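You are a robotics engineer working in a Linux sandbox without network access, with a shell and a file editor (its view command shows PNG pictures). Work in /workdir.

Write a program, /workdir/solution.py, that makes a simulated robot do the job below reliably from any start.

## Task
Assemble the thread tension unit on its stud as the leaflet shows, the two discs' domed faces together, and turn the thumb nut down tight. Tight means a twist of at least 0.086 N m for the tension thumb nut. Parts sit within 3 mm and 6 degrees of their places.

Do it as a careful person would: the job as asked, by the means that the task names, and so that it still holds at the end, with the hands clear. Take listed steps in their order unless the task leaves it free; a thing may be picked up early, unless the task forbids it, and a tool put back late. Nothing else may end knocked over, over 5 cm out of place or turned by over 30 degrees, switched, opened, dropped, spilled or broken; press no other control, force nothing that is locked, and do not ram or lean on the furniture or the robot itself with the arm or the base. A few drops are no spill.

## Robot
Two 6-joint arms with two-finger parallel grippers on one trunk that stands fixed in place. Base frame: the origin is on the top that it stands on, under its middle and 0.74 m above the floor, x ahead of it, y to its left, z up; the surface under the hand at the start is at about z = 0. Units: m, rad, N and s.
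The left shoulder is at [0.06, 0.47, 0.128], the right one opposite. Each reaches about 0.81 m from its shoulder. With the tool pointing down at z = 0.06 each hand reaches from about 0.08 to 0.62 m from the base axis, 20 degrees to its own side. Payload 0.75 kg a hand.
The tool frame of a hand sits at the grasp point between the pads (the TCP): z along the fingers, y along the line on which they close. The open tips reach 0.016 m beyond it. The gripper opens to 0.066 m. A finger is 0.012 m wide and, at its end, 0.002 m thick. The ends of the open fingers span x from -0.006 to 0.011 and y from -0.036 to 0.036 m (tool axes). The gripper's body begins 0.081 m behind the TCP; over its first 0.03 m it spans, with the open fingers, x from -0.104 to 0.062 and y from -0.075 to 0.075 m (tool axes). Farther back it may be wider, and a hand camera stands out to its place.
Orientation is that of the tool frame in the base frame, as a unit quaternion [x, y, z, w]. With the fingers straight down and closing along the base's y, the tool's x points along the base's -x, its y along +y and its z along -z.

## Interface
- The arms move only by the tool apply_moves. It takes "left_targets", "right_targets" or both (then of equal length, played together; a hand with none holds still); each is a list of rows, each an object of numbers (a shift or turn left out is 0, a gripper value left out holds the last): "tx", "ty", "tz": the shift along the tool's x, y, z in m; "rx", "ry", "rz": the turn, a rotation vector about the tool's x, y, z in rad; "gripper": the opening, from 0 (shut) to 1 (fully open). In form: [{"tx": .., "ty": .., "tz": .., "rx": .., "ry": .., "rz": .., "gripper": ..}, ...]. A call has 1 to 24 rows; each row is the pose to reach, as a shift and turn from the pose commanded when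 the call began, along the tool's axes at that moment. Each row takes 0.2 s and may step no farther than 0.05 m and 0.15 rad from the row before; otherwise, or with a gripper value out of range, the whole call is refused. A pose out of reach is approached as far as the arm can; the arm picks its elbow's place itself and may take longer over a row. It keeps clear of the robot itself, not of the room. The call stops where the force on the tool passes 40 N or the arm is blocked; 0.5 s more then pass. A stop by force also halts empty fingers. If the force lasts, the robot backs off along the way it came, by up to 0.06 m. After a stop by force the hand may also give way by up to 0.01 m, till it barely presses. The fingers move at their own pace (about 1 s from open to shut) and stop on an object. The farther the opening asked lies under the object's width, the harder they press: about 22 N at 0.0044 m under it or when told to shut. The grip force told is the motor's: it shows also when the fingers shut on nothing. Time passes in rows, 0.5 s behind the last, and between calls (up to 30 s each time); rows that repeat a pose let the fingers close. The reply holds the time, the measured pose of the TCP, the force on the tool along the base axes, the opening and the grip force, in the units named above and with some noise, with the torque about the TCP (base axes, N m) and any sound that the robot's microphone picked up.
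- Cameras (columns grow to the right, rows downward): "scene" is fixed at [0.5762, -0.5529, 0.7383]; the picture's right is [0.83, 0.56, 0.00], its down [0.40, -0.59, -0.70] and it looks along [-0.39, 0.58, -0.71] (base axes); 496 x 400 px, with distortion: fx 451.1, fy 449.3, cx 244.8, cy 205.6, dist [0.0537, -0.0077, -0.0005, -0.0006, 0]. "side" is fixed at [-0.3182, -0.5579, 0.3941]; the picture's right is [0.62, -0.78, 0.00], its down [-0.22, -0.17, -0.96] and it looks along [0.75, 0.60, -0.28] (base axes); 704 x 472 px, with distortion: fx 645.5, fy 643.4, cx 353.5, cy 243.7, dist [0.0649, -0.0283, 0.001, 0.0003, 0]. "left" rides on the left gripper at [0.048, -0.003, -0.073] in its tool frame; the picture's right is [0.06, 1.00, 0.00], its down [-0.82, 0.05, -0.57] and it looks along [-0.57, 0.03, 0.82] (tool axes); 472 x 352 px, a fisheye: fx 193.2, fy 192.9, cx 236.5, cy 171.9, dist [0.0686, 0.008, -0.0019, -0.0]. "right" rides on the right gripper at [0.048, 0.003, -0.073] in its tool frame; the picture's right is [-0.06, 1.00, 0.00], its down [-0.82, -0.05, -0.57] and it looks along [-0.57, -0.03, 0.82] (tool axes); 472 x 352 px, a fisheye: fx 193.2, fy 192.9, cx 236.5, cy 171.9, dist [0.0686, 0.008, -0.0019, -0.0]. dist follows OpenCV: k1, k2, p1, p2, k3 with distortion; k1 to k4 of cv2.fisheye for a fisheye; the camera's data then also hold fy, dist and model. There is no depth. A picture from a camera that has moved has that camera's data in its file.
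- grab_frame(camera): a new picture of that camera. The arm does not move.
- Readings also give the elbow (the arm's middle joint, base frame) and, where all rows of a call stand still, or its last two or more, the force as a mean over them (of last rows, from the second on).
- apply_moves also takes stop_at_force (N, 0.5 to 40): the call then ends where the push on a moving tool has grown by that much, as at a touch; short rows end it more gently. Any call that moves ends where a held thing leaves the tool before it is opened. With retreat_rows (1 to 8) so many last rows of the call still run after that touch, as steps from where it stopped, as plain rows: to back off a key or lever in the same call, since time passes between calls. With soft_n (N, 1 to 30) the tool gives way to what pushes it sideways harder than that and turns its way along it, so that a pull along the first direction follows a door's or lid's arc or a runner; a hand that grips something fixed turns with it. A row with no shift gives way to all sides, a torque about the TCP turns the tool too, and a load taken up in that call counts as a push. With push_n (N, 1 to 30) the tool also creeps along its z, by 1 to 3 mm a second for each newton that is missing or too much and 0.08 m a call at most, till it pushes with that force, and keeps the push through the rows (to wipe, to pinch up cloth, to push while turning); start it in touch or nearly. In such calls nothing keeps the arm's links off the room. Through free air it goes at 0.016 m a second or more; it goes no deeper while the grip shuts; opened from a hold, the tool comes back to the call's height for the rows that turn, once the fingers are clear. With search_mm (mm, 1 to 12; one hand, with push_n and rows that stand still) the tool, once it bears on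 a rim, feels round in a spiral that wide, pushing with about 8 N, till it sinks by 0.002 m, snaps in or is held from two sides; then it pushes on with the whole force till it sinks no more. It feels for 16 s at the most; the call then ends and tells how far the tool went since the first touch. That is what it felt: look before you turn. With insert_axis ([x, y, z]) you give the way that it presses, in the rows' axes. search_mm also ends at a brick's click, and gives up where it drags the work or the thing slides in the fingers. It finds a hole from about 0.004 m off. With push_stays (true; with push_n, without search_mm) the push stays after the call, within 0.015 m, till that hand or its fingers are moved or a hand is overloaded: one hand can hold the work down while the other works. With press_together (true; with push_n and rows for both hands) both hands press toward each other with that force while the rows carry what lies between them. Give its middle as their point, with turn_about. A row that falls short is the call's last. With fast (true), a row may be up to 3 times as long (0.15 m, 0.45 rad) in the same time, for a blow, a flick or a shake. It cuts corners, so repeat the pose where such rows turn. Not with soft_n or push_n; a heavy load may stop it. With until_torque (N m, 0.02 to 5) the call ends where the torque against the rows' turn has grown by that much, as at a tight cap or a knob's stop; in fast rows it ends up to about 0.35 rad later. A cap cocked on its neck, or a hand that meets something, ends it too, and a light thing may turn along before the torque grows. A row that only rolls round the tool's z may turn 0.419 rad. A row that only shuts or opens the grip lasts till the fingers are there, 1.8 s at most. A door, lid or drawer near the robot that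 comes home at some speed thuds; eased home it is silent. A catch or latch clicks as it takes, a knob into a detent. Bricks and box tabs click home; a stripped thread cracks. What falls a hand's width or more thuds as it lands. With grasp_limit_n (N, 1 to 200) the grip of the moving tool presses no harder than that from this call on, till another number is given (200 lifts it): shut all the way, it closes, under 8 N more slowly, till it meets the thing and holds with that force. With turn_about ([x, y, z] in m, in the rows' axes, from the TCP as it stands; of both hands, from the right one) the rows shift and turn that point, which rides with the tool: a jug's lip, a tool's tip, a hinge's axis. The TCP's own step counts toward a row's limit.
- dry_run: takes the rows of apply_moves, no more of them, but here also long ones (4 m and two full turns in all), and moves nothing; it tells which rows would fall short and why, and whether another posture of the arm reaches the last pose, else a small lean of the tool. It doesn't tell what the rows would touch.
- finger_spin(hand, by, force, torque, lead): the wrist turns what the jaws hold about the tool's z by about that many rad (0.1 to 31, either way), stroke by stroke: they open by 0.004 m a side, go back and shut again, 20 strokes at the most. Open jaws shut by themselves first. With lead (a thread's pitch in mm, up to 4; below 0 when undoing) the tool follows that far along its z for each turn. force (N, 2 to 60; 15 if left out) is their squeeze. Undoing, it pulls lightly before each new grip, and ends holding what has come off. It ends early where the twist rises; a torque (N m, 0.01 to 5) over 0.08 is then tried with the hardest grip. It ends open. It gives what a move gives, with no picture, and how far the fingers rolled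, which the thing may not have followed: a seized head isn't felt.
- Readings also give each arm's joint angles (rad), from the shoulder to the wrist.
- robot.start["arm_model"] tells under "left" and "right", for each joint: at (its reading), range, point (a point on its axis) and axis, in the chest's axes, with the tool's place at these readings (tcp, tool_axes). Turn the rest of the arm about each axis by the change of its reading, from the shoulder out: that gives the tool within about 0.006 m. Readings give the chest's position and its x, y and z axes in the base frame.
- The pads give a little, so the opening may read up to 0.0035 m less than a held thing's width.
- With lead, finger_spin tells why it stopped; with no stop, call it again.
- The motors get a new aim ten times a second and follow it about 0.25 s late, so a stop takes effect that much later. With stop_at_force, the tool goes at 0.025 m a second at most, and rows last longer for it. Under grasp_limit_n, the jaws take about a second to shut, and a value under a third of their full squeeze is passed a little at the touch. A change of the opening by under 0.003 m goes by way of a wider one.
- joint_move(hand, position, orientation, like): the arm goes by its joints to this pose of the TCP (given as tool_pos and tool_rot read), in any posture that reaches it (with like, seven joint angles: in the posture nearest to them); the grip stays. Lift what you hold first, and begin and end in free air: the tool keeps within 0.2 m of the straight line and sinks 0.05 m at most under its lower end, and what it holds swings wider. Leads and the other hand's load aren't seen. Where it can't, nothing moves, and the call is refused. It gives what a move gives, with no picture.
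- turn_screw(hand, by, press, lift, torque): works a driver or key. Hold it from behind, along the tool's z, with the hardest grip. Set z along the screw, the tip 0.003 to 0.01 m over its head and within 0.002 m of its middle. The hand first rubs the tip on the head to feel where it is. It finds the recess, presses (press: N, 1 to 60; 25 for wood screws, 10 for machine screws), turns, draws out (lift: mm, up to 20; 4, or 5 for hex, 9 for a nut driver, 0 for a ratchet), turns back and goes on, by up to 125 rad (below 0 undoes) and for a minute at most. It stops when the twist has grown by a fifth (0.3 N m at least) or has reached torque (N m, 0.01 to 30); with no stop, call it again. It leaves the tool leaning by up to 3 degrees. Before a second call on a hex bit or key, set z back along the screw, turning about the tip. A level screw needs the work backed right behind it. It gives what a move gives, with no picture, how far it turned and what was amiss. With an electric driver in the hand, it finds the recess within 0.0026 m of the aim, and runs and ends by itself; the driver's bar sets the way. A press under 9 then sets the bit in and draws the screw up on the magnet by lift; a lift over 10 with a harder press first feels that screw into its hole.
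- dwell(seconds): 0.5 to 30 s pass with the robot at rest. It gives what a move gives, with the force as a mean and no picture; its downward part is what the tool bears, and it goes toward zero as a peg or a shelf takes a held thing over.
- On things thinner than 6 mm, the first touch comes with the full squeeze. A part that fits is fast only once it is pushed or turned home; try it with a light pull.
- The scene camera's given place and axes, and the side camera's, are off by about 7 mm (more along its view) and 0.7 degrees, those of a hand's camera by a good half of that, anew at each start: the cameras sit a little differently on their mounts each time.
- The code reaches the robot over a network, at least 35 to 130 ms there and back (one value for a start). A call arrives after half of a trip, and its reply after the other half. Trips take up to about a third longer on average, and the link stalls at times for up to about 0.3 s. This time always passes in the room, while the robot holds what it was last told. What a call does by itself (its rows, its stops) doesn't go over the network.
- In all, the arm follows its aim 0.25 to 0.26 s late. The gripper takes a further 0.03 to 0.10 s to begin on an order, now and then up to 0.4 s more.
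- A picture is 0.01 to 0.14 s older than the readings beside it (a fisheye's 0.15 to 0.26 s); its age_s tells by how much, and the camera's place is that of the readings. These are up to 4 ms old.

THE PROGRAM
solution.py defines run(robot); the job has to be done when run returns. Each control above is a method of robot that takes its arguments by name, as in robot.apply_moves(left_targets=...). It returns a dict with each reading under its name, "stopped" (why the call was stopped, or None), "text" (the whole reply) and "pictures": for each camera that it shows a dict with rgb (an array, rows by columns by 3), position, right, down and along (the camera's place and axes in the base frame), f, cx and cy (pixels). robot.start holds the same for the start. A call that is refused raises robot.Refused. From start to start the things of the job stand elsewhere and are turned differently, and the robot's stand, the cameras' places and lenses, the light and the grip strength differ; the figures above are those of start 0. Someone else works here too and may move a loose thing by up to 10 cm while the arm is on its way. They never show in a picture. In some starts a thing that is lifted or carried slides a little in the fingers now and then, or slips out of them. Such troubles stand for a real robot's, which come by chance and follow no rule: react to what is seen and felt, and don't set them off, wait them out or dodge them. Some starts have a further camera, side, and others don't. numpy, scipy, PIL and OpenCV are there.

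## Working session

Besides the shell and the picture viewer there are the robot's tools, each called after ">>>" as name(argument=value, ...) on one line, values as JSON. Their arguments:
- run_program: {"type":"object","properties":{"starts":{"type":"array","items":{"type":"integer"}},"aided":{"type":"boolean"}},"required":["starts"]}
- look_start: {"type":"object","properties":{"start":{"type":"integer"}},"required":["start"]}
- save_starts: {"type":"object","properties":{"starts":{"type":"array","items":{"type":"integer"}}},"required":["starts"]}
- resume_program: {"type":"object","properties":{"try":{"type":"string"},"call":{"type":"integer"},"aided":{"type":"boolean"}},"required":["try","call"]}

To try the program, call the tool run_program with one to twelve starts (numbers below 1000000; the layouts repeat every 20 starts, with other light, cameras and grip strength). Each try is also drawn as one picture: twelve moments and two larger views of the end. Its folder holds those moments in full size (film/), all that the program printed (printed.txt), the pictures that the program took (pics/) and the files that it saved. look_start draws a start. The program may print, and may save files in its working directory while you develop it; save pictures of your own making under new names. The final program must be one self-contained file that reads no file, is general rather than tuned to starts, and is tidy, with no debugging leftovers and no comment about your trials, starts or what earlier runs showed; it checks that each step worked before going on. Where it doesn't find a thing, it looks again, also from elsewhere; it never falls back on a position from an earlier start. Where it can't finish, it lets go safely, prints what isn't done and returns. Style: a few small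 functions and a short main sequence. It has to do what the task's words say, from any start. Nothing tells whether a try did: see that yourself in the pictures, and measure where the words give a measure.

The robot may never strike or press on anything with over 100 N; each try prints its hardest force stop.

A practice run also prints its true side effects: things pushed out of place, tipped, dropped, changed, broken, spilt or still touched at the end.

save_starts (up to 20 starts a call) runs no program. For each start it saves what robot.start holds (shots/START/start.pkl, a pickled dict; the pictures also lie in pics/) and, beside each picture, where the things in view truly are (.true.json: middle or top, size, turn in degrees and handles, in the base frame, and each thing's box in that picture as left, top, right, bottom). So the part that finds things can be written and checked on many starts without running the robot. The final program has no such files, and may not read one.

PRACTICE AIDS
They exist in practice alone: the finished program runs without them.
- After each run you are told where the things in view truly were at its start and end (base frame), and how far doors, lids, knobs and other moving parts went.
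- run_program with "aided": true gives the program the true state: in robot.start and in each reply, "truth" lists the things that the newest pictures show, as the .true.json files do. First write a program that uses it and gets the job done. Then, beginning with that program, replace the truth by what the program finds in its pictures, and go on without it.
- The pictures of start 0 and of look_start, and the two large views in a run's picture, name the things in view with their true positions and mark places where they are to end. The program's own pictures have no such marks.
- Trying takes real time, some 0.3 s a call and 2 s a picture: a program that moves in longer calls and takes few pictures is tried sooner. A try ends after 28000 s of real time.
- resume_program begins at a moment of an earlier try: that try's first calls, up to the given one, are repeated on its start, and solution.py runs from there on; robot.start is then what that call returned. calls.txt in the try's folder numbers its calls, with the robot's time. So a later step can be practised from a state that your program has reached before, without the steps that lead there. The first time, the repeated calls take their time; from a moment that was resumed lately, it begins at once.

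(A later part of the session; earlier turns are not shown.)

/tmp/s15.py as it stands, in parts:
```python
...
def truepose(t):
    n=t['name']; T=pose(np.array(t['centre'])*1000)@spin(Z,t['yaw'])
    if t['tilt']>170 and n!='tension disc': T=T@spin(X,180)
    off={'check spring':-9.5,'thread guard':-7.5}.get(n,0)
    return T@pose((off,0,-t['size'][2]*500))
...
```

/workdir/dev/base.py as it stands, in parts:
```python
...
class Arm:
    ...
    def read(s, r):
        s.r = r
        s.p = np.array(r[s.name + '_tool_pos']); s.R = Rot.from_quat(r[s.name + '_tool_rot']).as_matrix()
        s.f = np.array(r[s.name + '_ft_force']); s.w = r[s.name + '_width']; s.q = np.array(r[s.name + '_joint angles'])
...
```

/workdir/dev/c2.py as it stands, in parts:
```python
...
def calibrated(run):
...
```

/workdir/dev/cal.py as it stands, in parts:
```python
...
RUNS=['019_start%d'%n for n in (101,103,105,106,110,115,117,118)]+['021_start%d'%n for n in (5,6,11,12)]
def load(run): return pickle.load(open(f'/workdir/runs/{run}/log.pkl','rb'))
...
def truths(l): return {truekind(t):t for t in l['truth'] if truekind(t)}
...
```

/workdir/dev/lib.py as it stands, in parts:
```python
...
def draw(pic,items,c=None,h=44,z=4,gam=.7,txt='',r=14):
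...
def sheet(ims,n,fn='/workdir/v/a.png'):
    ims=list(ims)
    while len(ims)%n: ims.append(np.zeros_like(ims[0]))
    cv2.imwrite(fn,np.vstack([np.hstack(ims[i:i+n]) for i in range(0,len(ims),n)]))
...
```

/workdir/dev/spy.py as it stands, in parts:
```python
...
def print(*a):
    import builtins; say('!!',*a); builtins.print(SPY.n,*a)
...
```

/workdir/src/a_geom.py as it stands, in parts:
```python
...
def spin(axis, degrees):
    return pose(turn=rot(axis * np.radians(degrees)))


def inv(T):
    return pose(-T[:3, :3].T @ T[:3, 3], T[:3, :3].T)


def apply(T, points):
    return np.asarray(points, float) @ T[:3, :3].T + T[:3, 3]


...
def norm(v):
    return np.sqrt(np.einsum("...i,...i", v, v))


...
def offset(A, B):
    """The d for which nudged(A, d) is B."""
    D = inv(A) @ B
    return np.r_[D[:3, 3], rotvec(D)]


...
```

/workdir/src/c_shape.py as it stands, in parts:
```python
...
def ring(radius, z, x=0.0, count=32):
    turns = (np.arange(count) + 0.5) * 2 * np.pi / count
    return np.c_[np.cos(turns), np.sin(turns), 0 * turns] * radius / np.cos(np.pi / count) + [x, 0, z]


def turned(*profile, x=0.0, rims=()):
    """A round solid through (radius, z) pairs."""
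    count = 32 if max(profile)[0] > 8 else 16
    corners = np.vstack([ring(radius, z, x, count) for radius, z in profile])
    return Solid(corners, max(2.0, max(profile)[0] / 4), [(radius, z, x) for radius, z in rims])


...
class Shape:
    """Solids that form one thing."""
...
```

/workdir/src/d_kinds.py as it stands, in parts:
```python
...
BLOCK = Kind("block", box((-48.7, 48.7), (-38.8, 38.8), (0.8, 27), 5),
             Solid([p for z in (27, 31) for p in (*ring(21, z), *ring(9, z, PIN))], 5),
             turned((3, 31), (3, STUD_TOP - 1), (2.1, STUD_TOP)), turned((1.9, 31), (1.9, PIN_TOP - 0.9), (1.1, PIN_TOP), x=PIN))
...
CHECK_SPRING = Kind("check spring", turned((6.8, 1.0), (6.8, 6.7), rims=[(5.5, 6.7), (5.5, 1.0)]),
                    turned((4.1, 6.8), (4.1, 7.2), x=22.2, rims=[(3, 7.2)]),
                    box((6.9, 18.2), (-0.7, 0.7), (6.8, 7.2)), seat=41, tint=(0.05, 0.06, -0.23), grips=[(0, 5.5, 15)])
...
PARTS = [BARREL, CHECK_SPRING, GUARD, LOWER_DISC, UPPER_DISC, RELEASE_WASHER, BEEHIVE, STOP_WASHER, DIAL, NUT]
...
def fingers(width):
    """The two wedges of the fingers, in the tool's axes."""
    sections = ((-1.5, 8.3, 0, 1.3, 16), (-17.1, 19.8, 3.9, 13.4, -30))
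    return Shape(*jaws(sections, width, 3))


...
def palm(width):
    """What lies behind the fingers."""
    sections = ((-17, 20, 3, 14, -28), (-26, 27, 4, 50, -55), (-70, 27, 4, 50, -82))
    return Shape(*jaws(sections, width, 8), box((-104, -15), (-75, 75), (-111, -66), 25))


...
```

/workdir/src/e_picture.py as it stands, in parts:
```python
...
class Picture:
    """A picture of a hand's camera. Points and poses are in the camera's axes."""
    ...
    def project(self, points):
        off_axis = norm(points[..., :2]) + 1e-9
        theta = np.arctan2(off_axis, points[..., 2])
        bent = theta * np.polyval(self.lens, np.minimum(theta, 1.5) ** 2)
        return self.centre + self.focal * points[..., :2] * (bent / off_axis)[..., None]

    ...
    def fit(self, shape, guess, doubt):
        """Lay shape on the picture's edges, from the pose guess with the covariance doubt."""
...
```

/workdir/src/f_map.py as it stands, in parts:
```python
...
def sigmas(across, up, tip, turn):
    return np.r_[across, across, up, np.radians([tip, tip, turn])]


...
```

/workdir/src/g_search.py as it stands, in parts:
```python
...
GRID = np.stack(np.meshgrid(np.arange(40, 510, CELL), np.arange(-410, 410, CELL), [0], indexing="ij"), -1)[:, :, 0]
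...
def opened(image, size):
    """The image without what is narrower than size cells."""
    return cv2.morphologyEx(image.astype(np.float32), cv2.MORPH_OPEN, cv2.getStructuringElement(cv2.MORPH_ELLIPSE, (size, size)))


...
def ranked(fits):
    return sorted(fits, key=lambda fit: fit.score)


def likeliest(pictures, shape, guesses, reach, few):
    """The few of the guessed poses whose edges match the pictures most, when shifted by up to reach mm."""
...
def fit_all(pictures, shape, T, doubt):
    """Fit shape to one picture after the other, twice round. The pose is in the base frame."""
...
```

View /workdir/v/a.png

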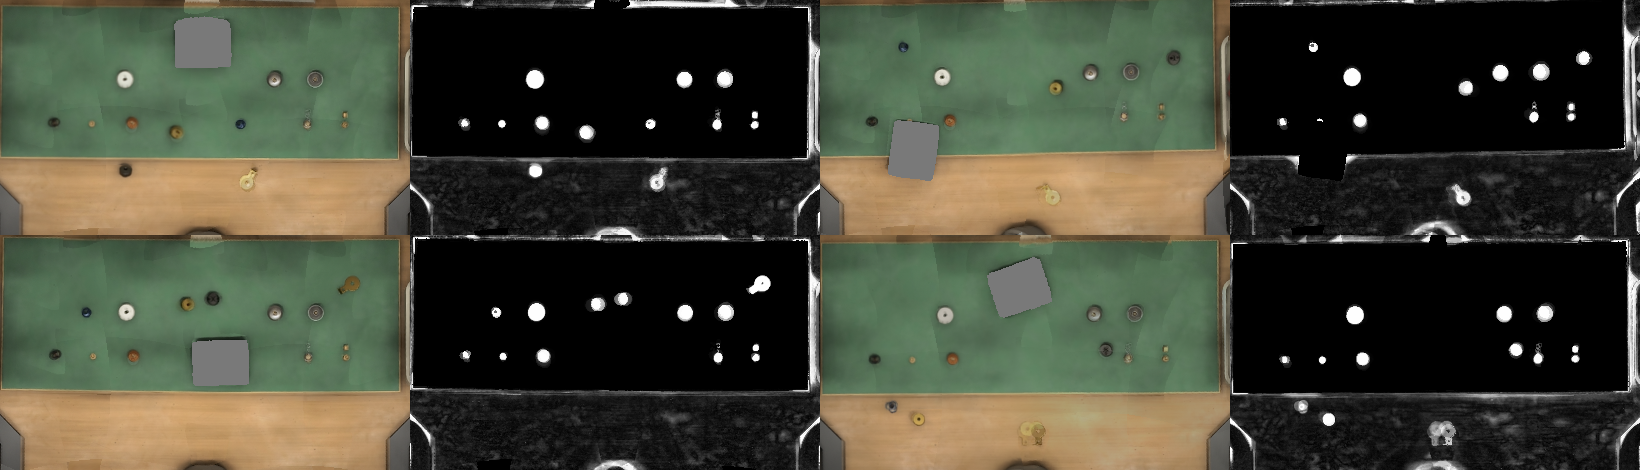

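```bash
cd /workdir; cat > dev/c3.py <<'E'
exec(open('/workdir/dev/cal.py').read())
T={}; F=[]
for run in RUNS:
    tints,o,seen=pickle.load(open(f'/tmp/top{run}.pkl','rb')); TR={}
    for l in load(run)[:24]:
        if l['tag'].startswith('survey'): TR.update(truths(l))
    odd=cv2.GaussianBlur(opened(o,5),(0,0),3); peaks=(odd>.25)&(odd==cv2.dilate(odd,np.ones((13,13)))); peaks[:8] = peaks[-6:] = peaks[:, :8] = peaks[:, -8:] = False
    tt=cv2.GaussianBlur(tints,(0,0),1.5); ob=cv2.GaussianBlur(o,(0,0),1.5)
    for i,j in zip(*np.nonzero(peaks)):
        pl=GRID[i,j]; k,d=min(((k,norm(np.array(t['centre'][:2])*1000-pl[:2])) for k,t in TR.items()),key=lambda a:a[1])
        rg=ring(13,0,count=24)[:,:2]+[j,i]; v=cv2.remap(ob.astype(np.float32),rg.astype(np.float32)[None],None,cv2.INTER_LINEAR,borderValue=1)[0]
        both=np.minimum(v,np.roll(v,12)).max()
        row=np.r_[tt[i,j],odd[i,j],both,v.mean()]
        if d<24 and k is not BLOCK: T.setdefault(k.name,[]).append(row)
        else: F.append(np.r_[pl[:2],row])
for k,v in T.items():
    v=np.array(v); print(f'{k:15s}',np.median(v,0),v.min(0),v.max(0))
print(np.array(T['thread guard'])); print(np.array(T['beehive spring']))
F=np.array(F); F=F[F[:,6]<.45]; print(F[np.argsort(F[:,1])])
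E
python3 dev/c3.py
```

```text
thread guard    [ 0.05  0.15 -0.55  0.89  0.24  0.18] [-0.67 -0.   -0.82  0.64  0.    0.07] [ 0.44  0.4  -0.39  0.97  0.37  0.3 ]
thumb nut       [-0.24  0.23 -0.81  0.91  0.    0.  ] [-0.75  0.17 -0.92  0.87  0.    0.  ] [-0.11  0.29 -0.62  0.93  0.15  0.1 ]
stop washer     [-1.01  0.05 -0.23  0.48  0.    0.  ] [-1.15  0.02 -0.26  0.41  0.    0.  ] [-0.89  0.07 -0.2   0.54  0.    0.  ]
release washer  [-0.24  0.35 -0.48  0.9   0.    0.  ] [-0.33  0.33 -0.53  0.89  0.    0.  ] [-0.2   0.36 -0.45  0.91  0.    0.01]
check spring    [ 0.06  0.1  -0.25  0.72  0.    0.02] [ 0.01  0.02 -0.27  0.71  0.    0.01] [ 0.13  0.11 -0.19  0.73  0.    0.03]
spring barrel   [-1.01  0.05 -0.16  0.89  0.    0.03] [-1.38  0.01 -0.27  0.83  0.    0.  ] [-0.66  0.15 -0.12  0.91  0.12  0.16]
numbered dial   [ 0.1   0.01 -0.11  0.99  0.01  0.01] [ 0.02  0.01 -0.22  0.99  0.    0.01] [ 0.24  0.03 -0.09  0.99  0.01  0.01]
lower disc      [-0.02  0.08 -0.18  0.96  0.    0.  ] [-0.1   0.03 -0.21  0.96  0.    0.  ] [ 0.03  0.1  -0.13  0.96  0.    0.  ]
upper disc      [-0.3   0.08 -0.17  0.96  0.01  0.01] [-0.39  0.05 -0.2   0.94  0.    0.  ] [-0.25  0.1  -0.15  0.96  0.01  0.01]
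beehive spring  [-0.63 -0.2   0.12  0.62  0.01  0.06] [-0.79 -0.28 -0.05  0.44  0.    0.  ] [-0.27  0.07  0.16  0.83  0.17  0.2 ]
[[-0.12  0.25 -0.73  0.89  0.22  0.2 ]
 [-0.44  0.24 -0.81  0.94  0.28  0.19]
 [-0.01  0.21 -0.69  0.94  0.26  0.18]
 [ 0.38  0.12 -0.39  0.76  0.18  0.19]
 [-0.1  -0.   -0.49  0.97  0.    0.09]
 [ 0.22  0.15 -0.54  0.64  0.25  0.3 ]
 [-0.67  0.4  -0.82  0.84  0.37  0.15]
 [ 0.44  0.14 -0.41  0.89  0.27  0.18]
 [ 0.1   0.17 -0.59  0.93  0.31  0.19]
 [ 0.32  0.14 -0.43  0.72  0.18  0.19]
 [ 0.29  0.13 -0.45  0.8   0.13  0.17]
 [-0.33  0.09 -0.55  0.94  0.01  0.07]]
[[-0.66 -0.24  0.15  0.5   0.    0.  ]
 [-0.46 -0.19  0.15  0.66  0.    0.07]
 [-0.27  0.03  0.04  0.81  0.11  0.16]
 [-0.74 -0.24  0.14  0.64  0.    0.  ]
 [-0.5  -0.06  0.03  0.59  0.17  0.08]
 [-0.75  0.07 -0.05  0.63  0.12  0.2 ]
 [-0.55 -0.2   0.12  0.58  0.01  0.05]
 [-0.68  0.04  0.03  0.75  0.13  0.16]
 [-0.33  0.02  0.05  0.83  0.11  0.15]
 [-0.78 -0.25  0.16  0.61  0.    0.  ]
 [-0.6  -0.24  0.13  0.5   0.    0.  ]
 [-0.79 -0.28  0.11  0.44  0.    0.  ]]
[[ 104.   -376.     -0.26    0.08   -0.12    0.37    0.19    0.14]
 [ 100.   -374.     -0.18    0.08   -0.1     0.33    0.14    0.13]
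 [ 104.   -372.     -0.2     0.09   -0.12    0.36    0.19    0.14]
 [ 100.   -372.     -0.17    0.08   -0.11    0.3     0.18    0.14]
 [ 100.   -372.     -0.22    0.09   -0.13    0.31    0.13    0.13]
 [ 104.   -372.     -0.2     0.08   -0.11    0.32    0.16    0.13]
 [ 106.   -372.     -0.18    0.08   -0.12    0.34    0.18    0.14]
 [  96.   -370.     -0.28    0.06   -0.1     0.33    0.15    0.13]
 [ 100.   -370.     -0.18    0.06   -0.09    0.35    0.17    0.13]
 [ 102.   -370.     -0.16    0.07   -0.1     0.35    0.19    0.13]
 [ 102.   -370.     -0.19    0.07   -0.1     0.3     0.2     0.13]
 [  98.   -370.     -0.18    0.06   -0.09    0.29    0.22    0.13]
 [ 190.   -282.     -0.16    0.24   -0.36    0.53    0.      0.05]
 [ 188.   -270.     -0.12    0.23   -0.36    0.43    0.      0.06]
 [ 262.   -228.      0.04    0.1    -0.38    0.5     0.      0.  ]
 [ 262.   -228.      0.03    0.1    -0.37    0.5     0.      0.  ]
 [ 264.   -226.     -0.01    0.11   -0.4     0.46    0.      0.  ]
 [ 264.   -226.     -0.01    0.1    -0.37    0.52    0.      0.  ]
 [ 258.   -226.      0.05    0.09   -0.36    0.48    0.      0.  ]
 [ 262.   -226.      0.04    0.1    -0.37    0.49    0.      0.  ]
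 [ 262.   -226.     -0.05    0.1    -0.39    0.48    0.      0.  ]
 [ 260.   -224.      0.03    0.1    -0.38    0.51    0.      0.  ]
 [ 266.   -224.      0.04    0.11   -0.4     0.46    0.      0.  ]
 [ 264.   -224.      0.05    0.1    -0.37    0.49    0.      0.  ]
 [ 262.   -222.      0.03    0.09   -0.37    0.47    0.      0.  ]
 [ 192.   -170.     -0.03    0.2    -0.3     0.45    0.      0.05]
 [ 188.   -136.     -0.03    0.21   -0.31    0.64    0.      0.05]
 [ 182.     68.      0.08    0.13   -0.36    0.4     0.13    0.11]
 [ 186.    102.      0.14    0.18   -0.34    0.35    0.41    0.13]
 [ 140.    116.      0.32    0.07   -0.27    0.3     0.19    0.14]
 [ 138.    116.      0.25    0.     -0.18    0.44    0.27    0.2 ]
 [ 116.    152.      0.2     0.05   -0.38    0.26    0.18    0.18]
 [ 184.    198.      0.08    0.2    -0.32    0.31    0.3     0.14]
 [ 184.    232.     -0.01    0.21   -0.35    0.28    0.29    0.12]
 [ 182.    242.      0.04    0.1    -0.36    0.37    0.38    0.15]
 [ 276.    272.     -0.17    0.09   -0.39    0.53    0.      0.04]
 [ 184.    276.      0.02    0.12   -0.37    0.39    0.42    0.14]
 [ 288.    278.     -0.08    0.08   -0.37    0.48    0.      0.05]
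 [ 270.    278.     -0.14    0.1    -0.39    0.56    0.      0.03]
 [ 278.    278.     -0.03    0.07   -0.38    0.42    0.      0.04]
 [ 266.    278.     -0.12    0.1    -0.38    0.54    0.      0.06]
 [ 260.    278.     -0.1     0.11   -0.38    0.58    0.      0.04]
 [ 260.    278.     -0.1     0.09   -0.37    0.54    0.      0.04]
 [ 260.    278.     -0.12    0.12   -0.42    0.53    0.      0.03]
 [ 262.    280.     -0.09    0.04   -0.37    0.55    0.      0.03]
 [ 278.    280.      0.03    0.08   -0.35    0.51    0.      0.05]
 [ 266.    280.     -0.15    0.09   -0.39    0.53    0.      0.03]
 [ 278.    280.     -0.02    0.04   -0.35    0.44    0.      0.04]
 [ 264.    280.     -0.13    0.09   -0.4     0.51    0.      0.04]
 [ 262.    280.     -0.1     0.08   -0.4     0.51    0.      0.03]
 [ 280.    280.      0.08   -0.02   -0.35    0.46    0.      0.04]
 [ 280.    280.     -0.09   -0.02   -0.31    0.45    0.01    0.05]
 [ 282.    280.     -0.05    0.07   -0.37    0.44    0.      0.03]
 [ 264.    280.     -0.06    0.11   -0.41    0.52    0.      0.03]
 [ 264.    282.     -0.1     0.09   -0.37    0.59    0.      0.03]
 [ 102.    312.      0.18    0.05   -0.26    0.27    0.16    0.18]
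 [ 106.    338.      0.18    0.03   -0.19    0.36    0.31    0.24]
 [  92.    366.     -0.25    0.16   -0.24    0.33    0.24    0.16]
 [  98.    370.     -0.26    0.07   -0.1     0.31    0.24    0.16]
 [ 106.    370.     -0.27    0.08   -0.11    0.35    0.23    0.15]
 [ 100.    370.     -0.41    0.1    -0.15    0.34    0.27    0.16]
 [ 104.    372.     -0.27    0.06   -0.09    0.3     0.23    0.15]
 [ 100.    372.     -0.24    0.06   -0.09    0.29    0.26    0.15]
 [ 104.    372.     -0.27    0.08   -0.12    0.29    0.21    0.15]
 [ 104.    374.     -0.28    0.06   -0.09    0.29    0.28    0.16]
 [ 100.    374.     -0.22    0.08   -0.11    0.28    0.18    0.15]
 [ 430.    386.     -0.39    0.25   -0.37    0.84    0.44    0.36]
 [ 234.    388.     -0.55    0.21   -0.31    0.52    0.41    0.41]]
```

```bash
cd /workdir; cat > dev/v4.py <<'E'
exec(open('/workdir/dev/lib.py').read())
KN={k.name:k for k in [BLOCK]+PARTS}
class FakeArm:
    def __init__(s,l): s.reading=l['reading']; s.cam=l['cam']
    def camera_at(s,r): return s.cam
def pic_of(l):
    pic=Picture(l['pic'],FakeArm(l)); V=inv(l['cam']); w=round(l['w'])
    pic.screens=[(fingers(w),V@l['tool']),(palm(w),V@l['tool'])]+[(KN[m].shape,V@U) for m,(U,hh) in l['things'].items() if hh or m=='block']
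    return pic
def shot_of(i,l,h=70,z=2.5,c=None,only=None,over=True):
    pic=pic_of(l); V=inv(l['cam'])
    items=[(KN[n].shape,V@T) for n,(T,hd) in l['things'].items() if (only is None or n in only) and norm((V@T)[:3,3])<400]
    if c is None: c=pic.project(apply(V@l['tool'],[8,0,18]))
    elif c=='stud': c=pic.project(apply(V@l['things']['block'][0],[5,0,60]))
    elif isinstance(c,str): c=pic.project(apply(V@l['things'][c][0],KN[c].middle))
    return draw(pic,items if over else [],c=np.array(c,float),h=h,z=z,txt=f"{i} {l['tag']}",r=11)
if __name__=='__main__':
    # run, indices, halfsize, [x], [centre kind], out
    log=pickle.load(open(f'/workdir/runs/{sys.argv[1]}/log.pkl','rb')); sel=[]
    for a in sys.argv[2].split(','):
        b=list(map(int,a.split('-'))); sel+=range(b[0],b[-1]+1)
    h=float(sys.argv[3]); mode=sys.argv[4] if len(sys.argv)>4 else 'o'; c=sys.argv[5] if len(sys.argv)>5 and sys.argv[5]!='-' else None
    ims=[shot_of(i,log[i],h,160/h,over=m=='o',c=c) for m in mode for i in sel]
    sheet(ims,min(5,len(sel)),'/workdir/v/'+(sys.argv[6] if len(sys.argv)>6 else 'a')+'.png')
E
python3 dev/v4.py 021_start12 39,40,41,42,45 42 xo "check spring" a
```

```text
Traceback (most recent call last):
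  File "/workdir/dev/v4.py", line 23, in <module>
    ims=[shot_of(i,log[i],h,160/h,over=m=='o',c=c) for m in mode for i in sel]
         ~~~~~~~^^^^^^^^^^^^^^^^^^^^^^^^^^^^^^^^^^
  File "/workdir/dev/v4.py", line 15, in shot_of
    elif isinstance(c,str): c=pic.project(apply(V@l['things'][c][0],KN[c].middle))
                                                  ~~~~~~~~~~~^^^
KeyError: 'check spring'
```

View /workdir/v/a.png

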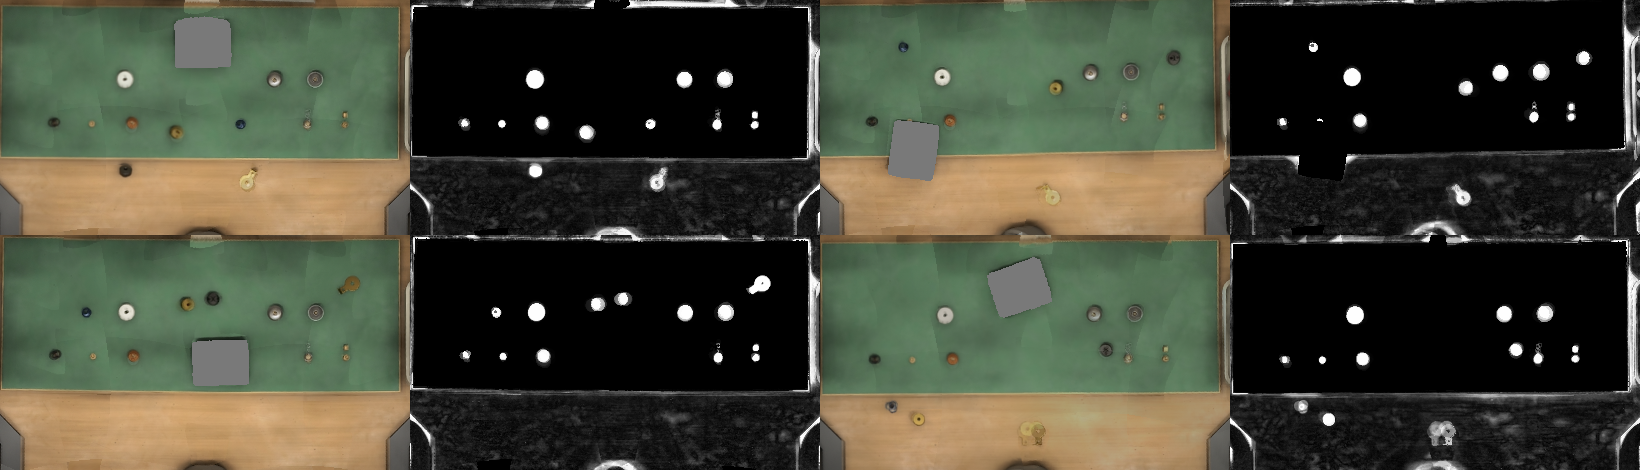

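```bash
cd /workdir; python3 dev/v4.py 021_start12 41,42,44,45,56 42 xo "check spring" a
```

```text
(no output)
```

View /workdir/v/a.png

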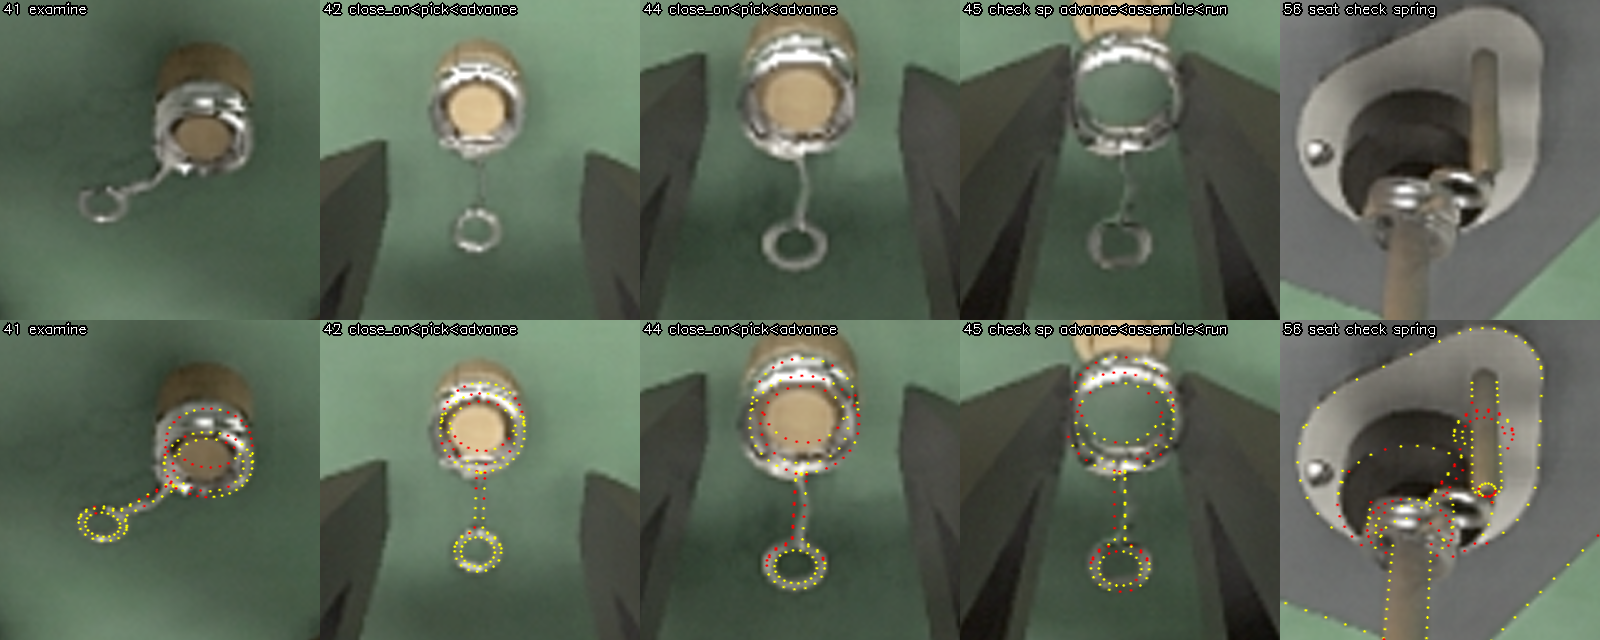

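```bash
cd /workdir; cat > dev/c4.py <<'E'
exec(open('/workdir/dev/c2.py').read().split("if __name__=='__main__':\n  ims")[0])
from scipy.optimize import minimize
sets=[]
for run in RUNS:
    if run=='021_start5': continue
    J,log,sv=calibrated(run); ps=[]
    for l in log:
        t=truths(l).get(CHECK_SPRING)
        if t and l['tag'].startswith(('id','exam','close')) and norm(np.array(t['centre'])*1000-[274,205,25])<2 and norm(l['cam'][:3,3]-[274,205,25])<150:
            p=pic(J,l); ps.append(p); T=truepose(t)
    sets.append((ps,T))
def model(v):
    ro,ri,z0,z1,ex,ez,eo,ei,ch=v
    return Shape(turned((ro-ch,z0-ch),(ro,z0),(ro,z1),(ro-ch,z1+ch),rims=[(ri,z1),(ri,z0)]),turned((eo,ez-.2),(eo,ez+.2),x=ex,rims=[(ei,ez+.2)]))
v=np.array([7.3,5.6,1.0,6.7,22.2,7,4.15,3,.0])
S=model(v); poses=[]
for ps,T in sets:
    f=ranked([fit_all(ps,S,U,sigmas(3,3,1,2)) for U in likeliest(ps,S,[T@spin(Z,a) for a in(-4,0,4)],10,2)])[-1]
    poses+=[(p,inv(p.camera)@f.pose) for p in ps]
print(len(poses))
def cost(v,show=False):
    S=model(v); fs=[p.fit(S,T,np.diag(sigmas(.7,.7,.7,1)**2)) for p,T in poses]
    if show: sheet([draw(p,[(S,f.pose)],h=2800/norm(T[:3,3])*1.25,z=100/(2800/norm(T[:3,3])*1.25),r=9)[:196,:196] for (p,T),f in list(zip(poses,fs))[::2]][:24],8)
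    return -np.mean([f.score for f in fs]),np.mean([f.share for f in fs])
best=cost(v); print(best)
for step in (.3,.15):
  for i in range(len(v)):
    for sg in (1,-1):
        while True:
            w=v.copy(); w[i]+=sg*step
            if w[8]<0: break
            c=cost(w)
            if c[0]<best[0]: v,best=w,c
            else: break
  print(v,best,flush=True)
cost(v,True)
E
OMP_NUM_THREADS=1 python3 dev/c4.py
```

```text
50
(np.float64(-19.39001002983184), np.float64(0.47442824360481617))
[ 7.6   5.    1.6   6.7  21.9   7.    4.15  3.    0.  ] (np.float64(-23.775099229393376), np.float64(0.5021558463254315))
[ 7.6   5.    1.6   6.7  21.9   7.    4.15  3.    0.  ] (np.float64(-23.775099229393376), np.float64(0.5021558463254315))
```

View /workdir/v/a.png

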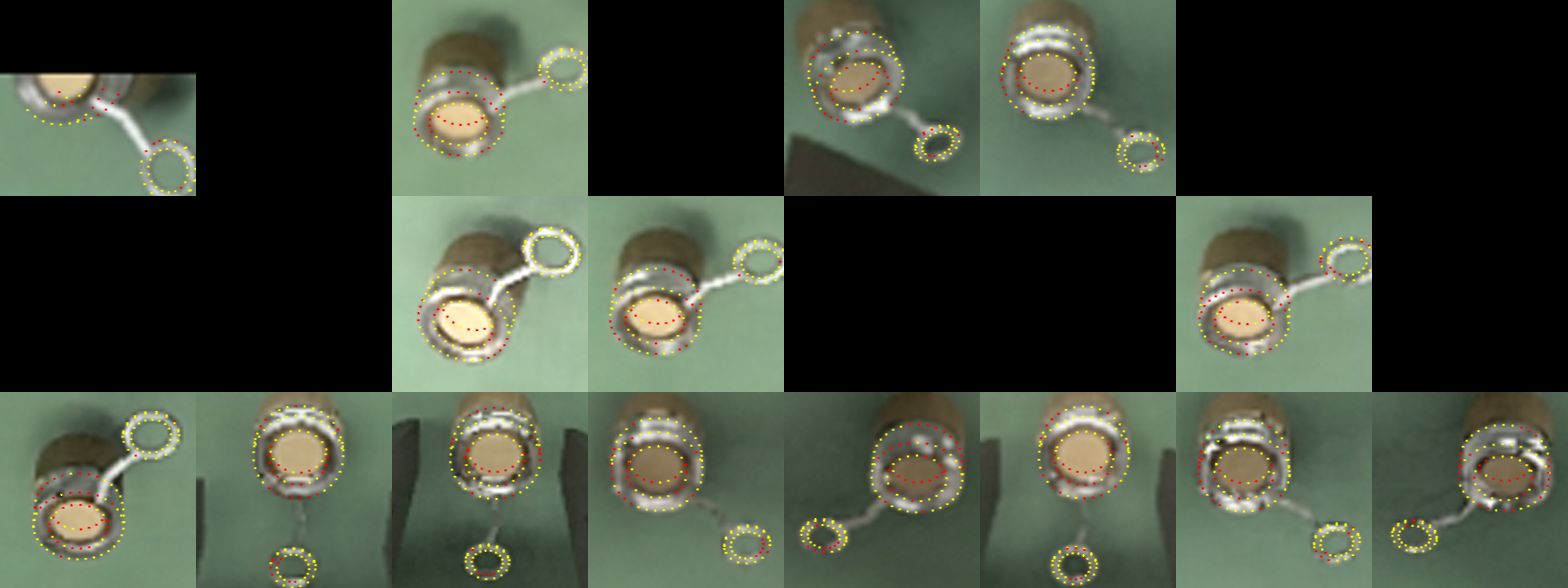

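```bash
cd /workdir; cat > dev/c5.py <<'E'
exec(open('/workdir/dev/v4.py').read().split("if __name__=='__main__':\n    # run")[0])
def model(v):
    ro,ri,z0,z1,ex,ez,eo,ei,r0=v
    return Shape(turned((ro,z0),(ro,z1),rims=[(ri,z1),(r0,z0)]),turned((eo,ez-.2),(eo,ez+.2),x=ex,rims=[(ei,ez+.2)]))
v=np.array([7.5,5.5,1.4,6.7,22,7,4.15,3,5.5]); S=model(v); poses=[]
for run,idx in (('021_start12',(45,46,47)),('021_start6',(52,53,54)),('021_start11',(42,43))):
    log=pickle.load(open(f'/workdir/runs/{run}/log.pkl','rb'))
    for i in idx:
        l=log[i]; p=pic_of(l); p.screens=[s for s in p.screens if s[0] is not CHECK_SPRING.shape]
        f=fit_all([p],S,l['things']['check spring'][0],sigmas(1,1.5,2,2)); poses.append((p,inv(p.camera)@f.pose)); print(offset(l['tool'],f.pose)[:3],f.share)
def cost(v,show=False):
    S=model(v); fs=[p.fit(S,T,np.diag(sigmas(.7,.7,.7,1)**2)) for p,T in poses]
    if show: sheet([draw(p,[(S,f.pose)],h=40,z=5,r=13) for (p,T),f in list(zip(poses,fs))],4)
    return -np.mean([f.score for f in fs]),np.mean([f.share for f in fs])
best=cost(v); print(best)
for step in (.3,.15):
  for i in (1,8,2,3,0,4,6,7):
    for sg in (1,-1):
        while True:
            w=v.copy(); w[i]+=sg*step
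            c=cost(w)
            if c[0]<best[0]-.2: v,best=w,c
            else: break
  print(v,best,flush=True)
cost(v,True)
E
OMP_NUM_THREADS=1 python3 dev/c5.py
```

```text
[ 2.93 -0.47 17.03] 0.6269290352912719
[ 2.   -0.77 18.62] 0.6308106557360087
[ 2.06 -0.74 18.48] 0.6592182984802165
[ 2.45  0.21 17.21] 0.6433081858391284
[ 2.98 -0.57 16.15] 0.6085194171099298
[ 2.75 -0.46 17.18] 0.6180281439587934
[ 2.41  0.8  20.9 ] 0.5966316039708575
[ 2.52  0.79 20.72] 0.5768355648247534
(np.float64(-26.030587681491482), np.float64(0.6266070150808412))
[ 7.8   5.5   2.    6.7  22.    7.    4.45  3.    5.5 ] (np.float64(-30.95250389624128), np.float64(0.6627738384418207))
[ 7.8   5.5   2.    6.7  22.    7.    4.45  3.    5.5 ] (np.float64(-30.95250389624128), np.float64(0.6627738384418207))
```

View /workdir/v/a.png

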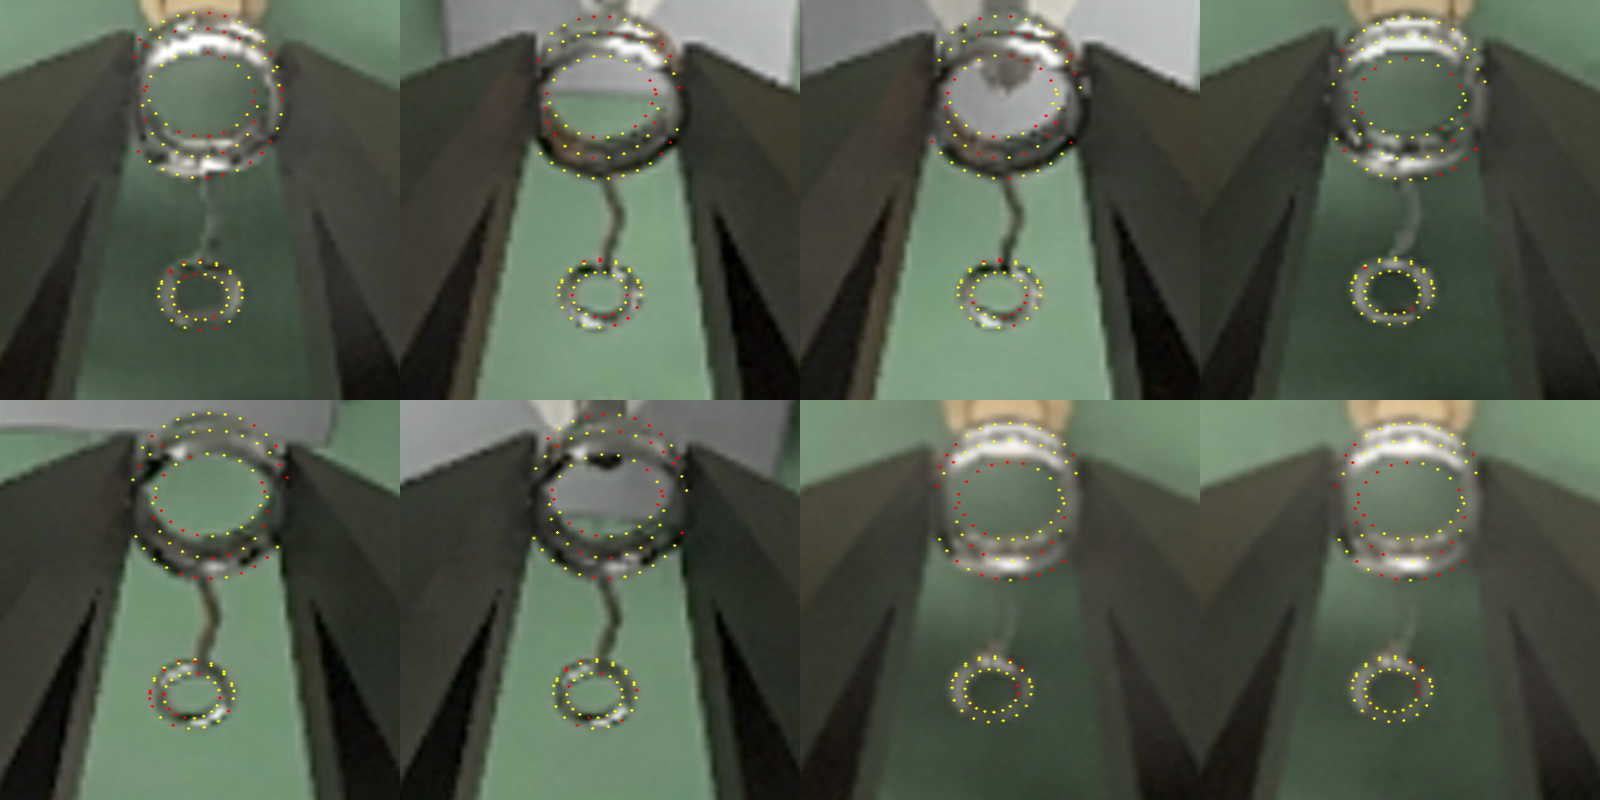

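```bash
cd /workdir; sed -i 's/v=np.array(\[7.5,5.5,1.4,6.7,22,7,4.15,3,5.5\])/v=np.array([7.5,6.15,1.2,6.7,22,7,4.3,3,6.15])/' dev/c5.py; OMP_NUM_THREADS=1 python3 dev/c5.py
```

```text
[ 2.77 -0.43 17.16] 0.6112266683672541
[ 2.15 -0.45 18.3 ] 0.6688247222404364
[ 2.34 -0.18 18.07] 0.7377522029493997
[ 2.23  0.13 17.59] 0.7191076406009239
[ 2.94 -0.19 16.59] 0.6711144063734782
[ 2.79 -0.23 16.97] 0.6846143902926376
[ 2.92  0.18 20.01] 0.7268492231077953
[ 3.53  1.5  19.13] 0.6057647752461743
(np.float64(-31.187993156663325), np.float64(0.6804164957155421))
[ 7.5   6.15  0.9   6.7  22.    7.    4.3   3.    6.15] (np.float64(-31.79915341700454), np.float64(0.6841763492737949))
[ 7.5   6.15  0.9   6.7  21.85  7.    4.45  3.    6.15] (np.float64(-32.58443413158092), np.float64(0.6856688442619754))
```

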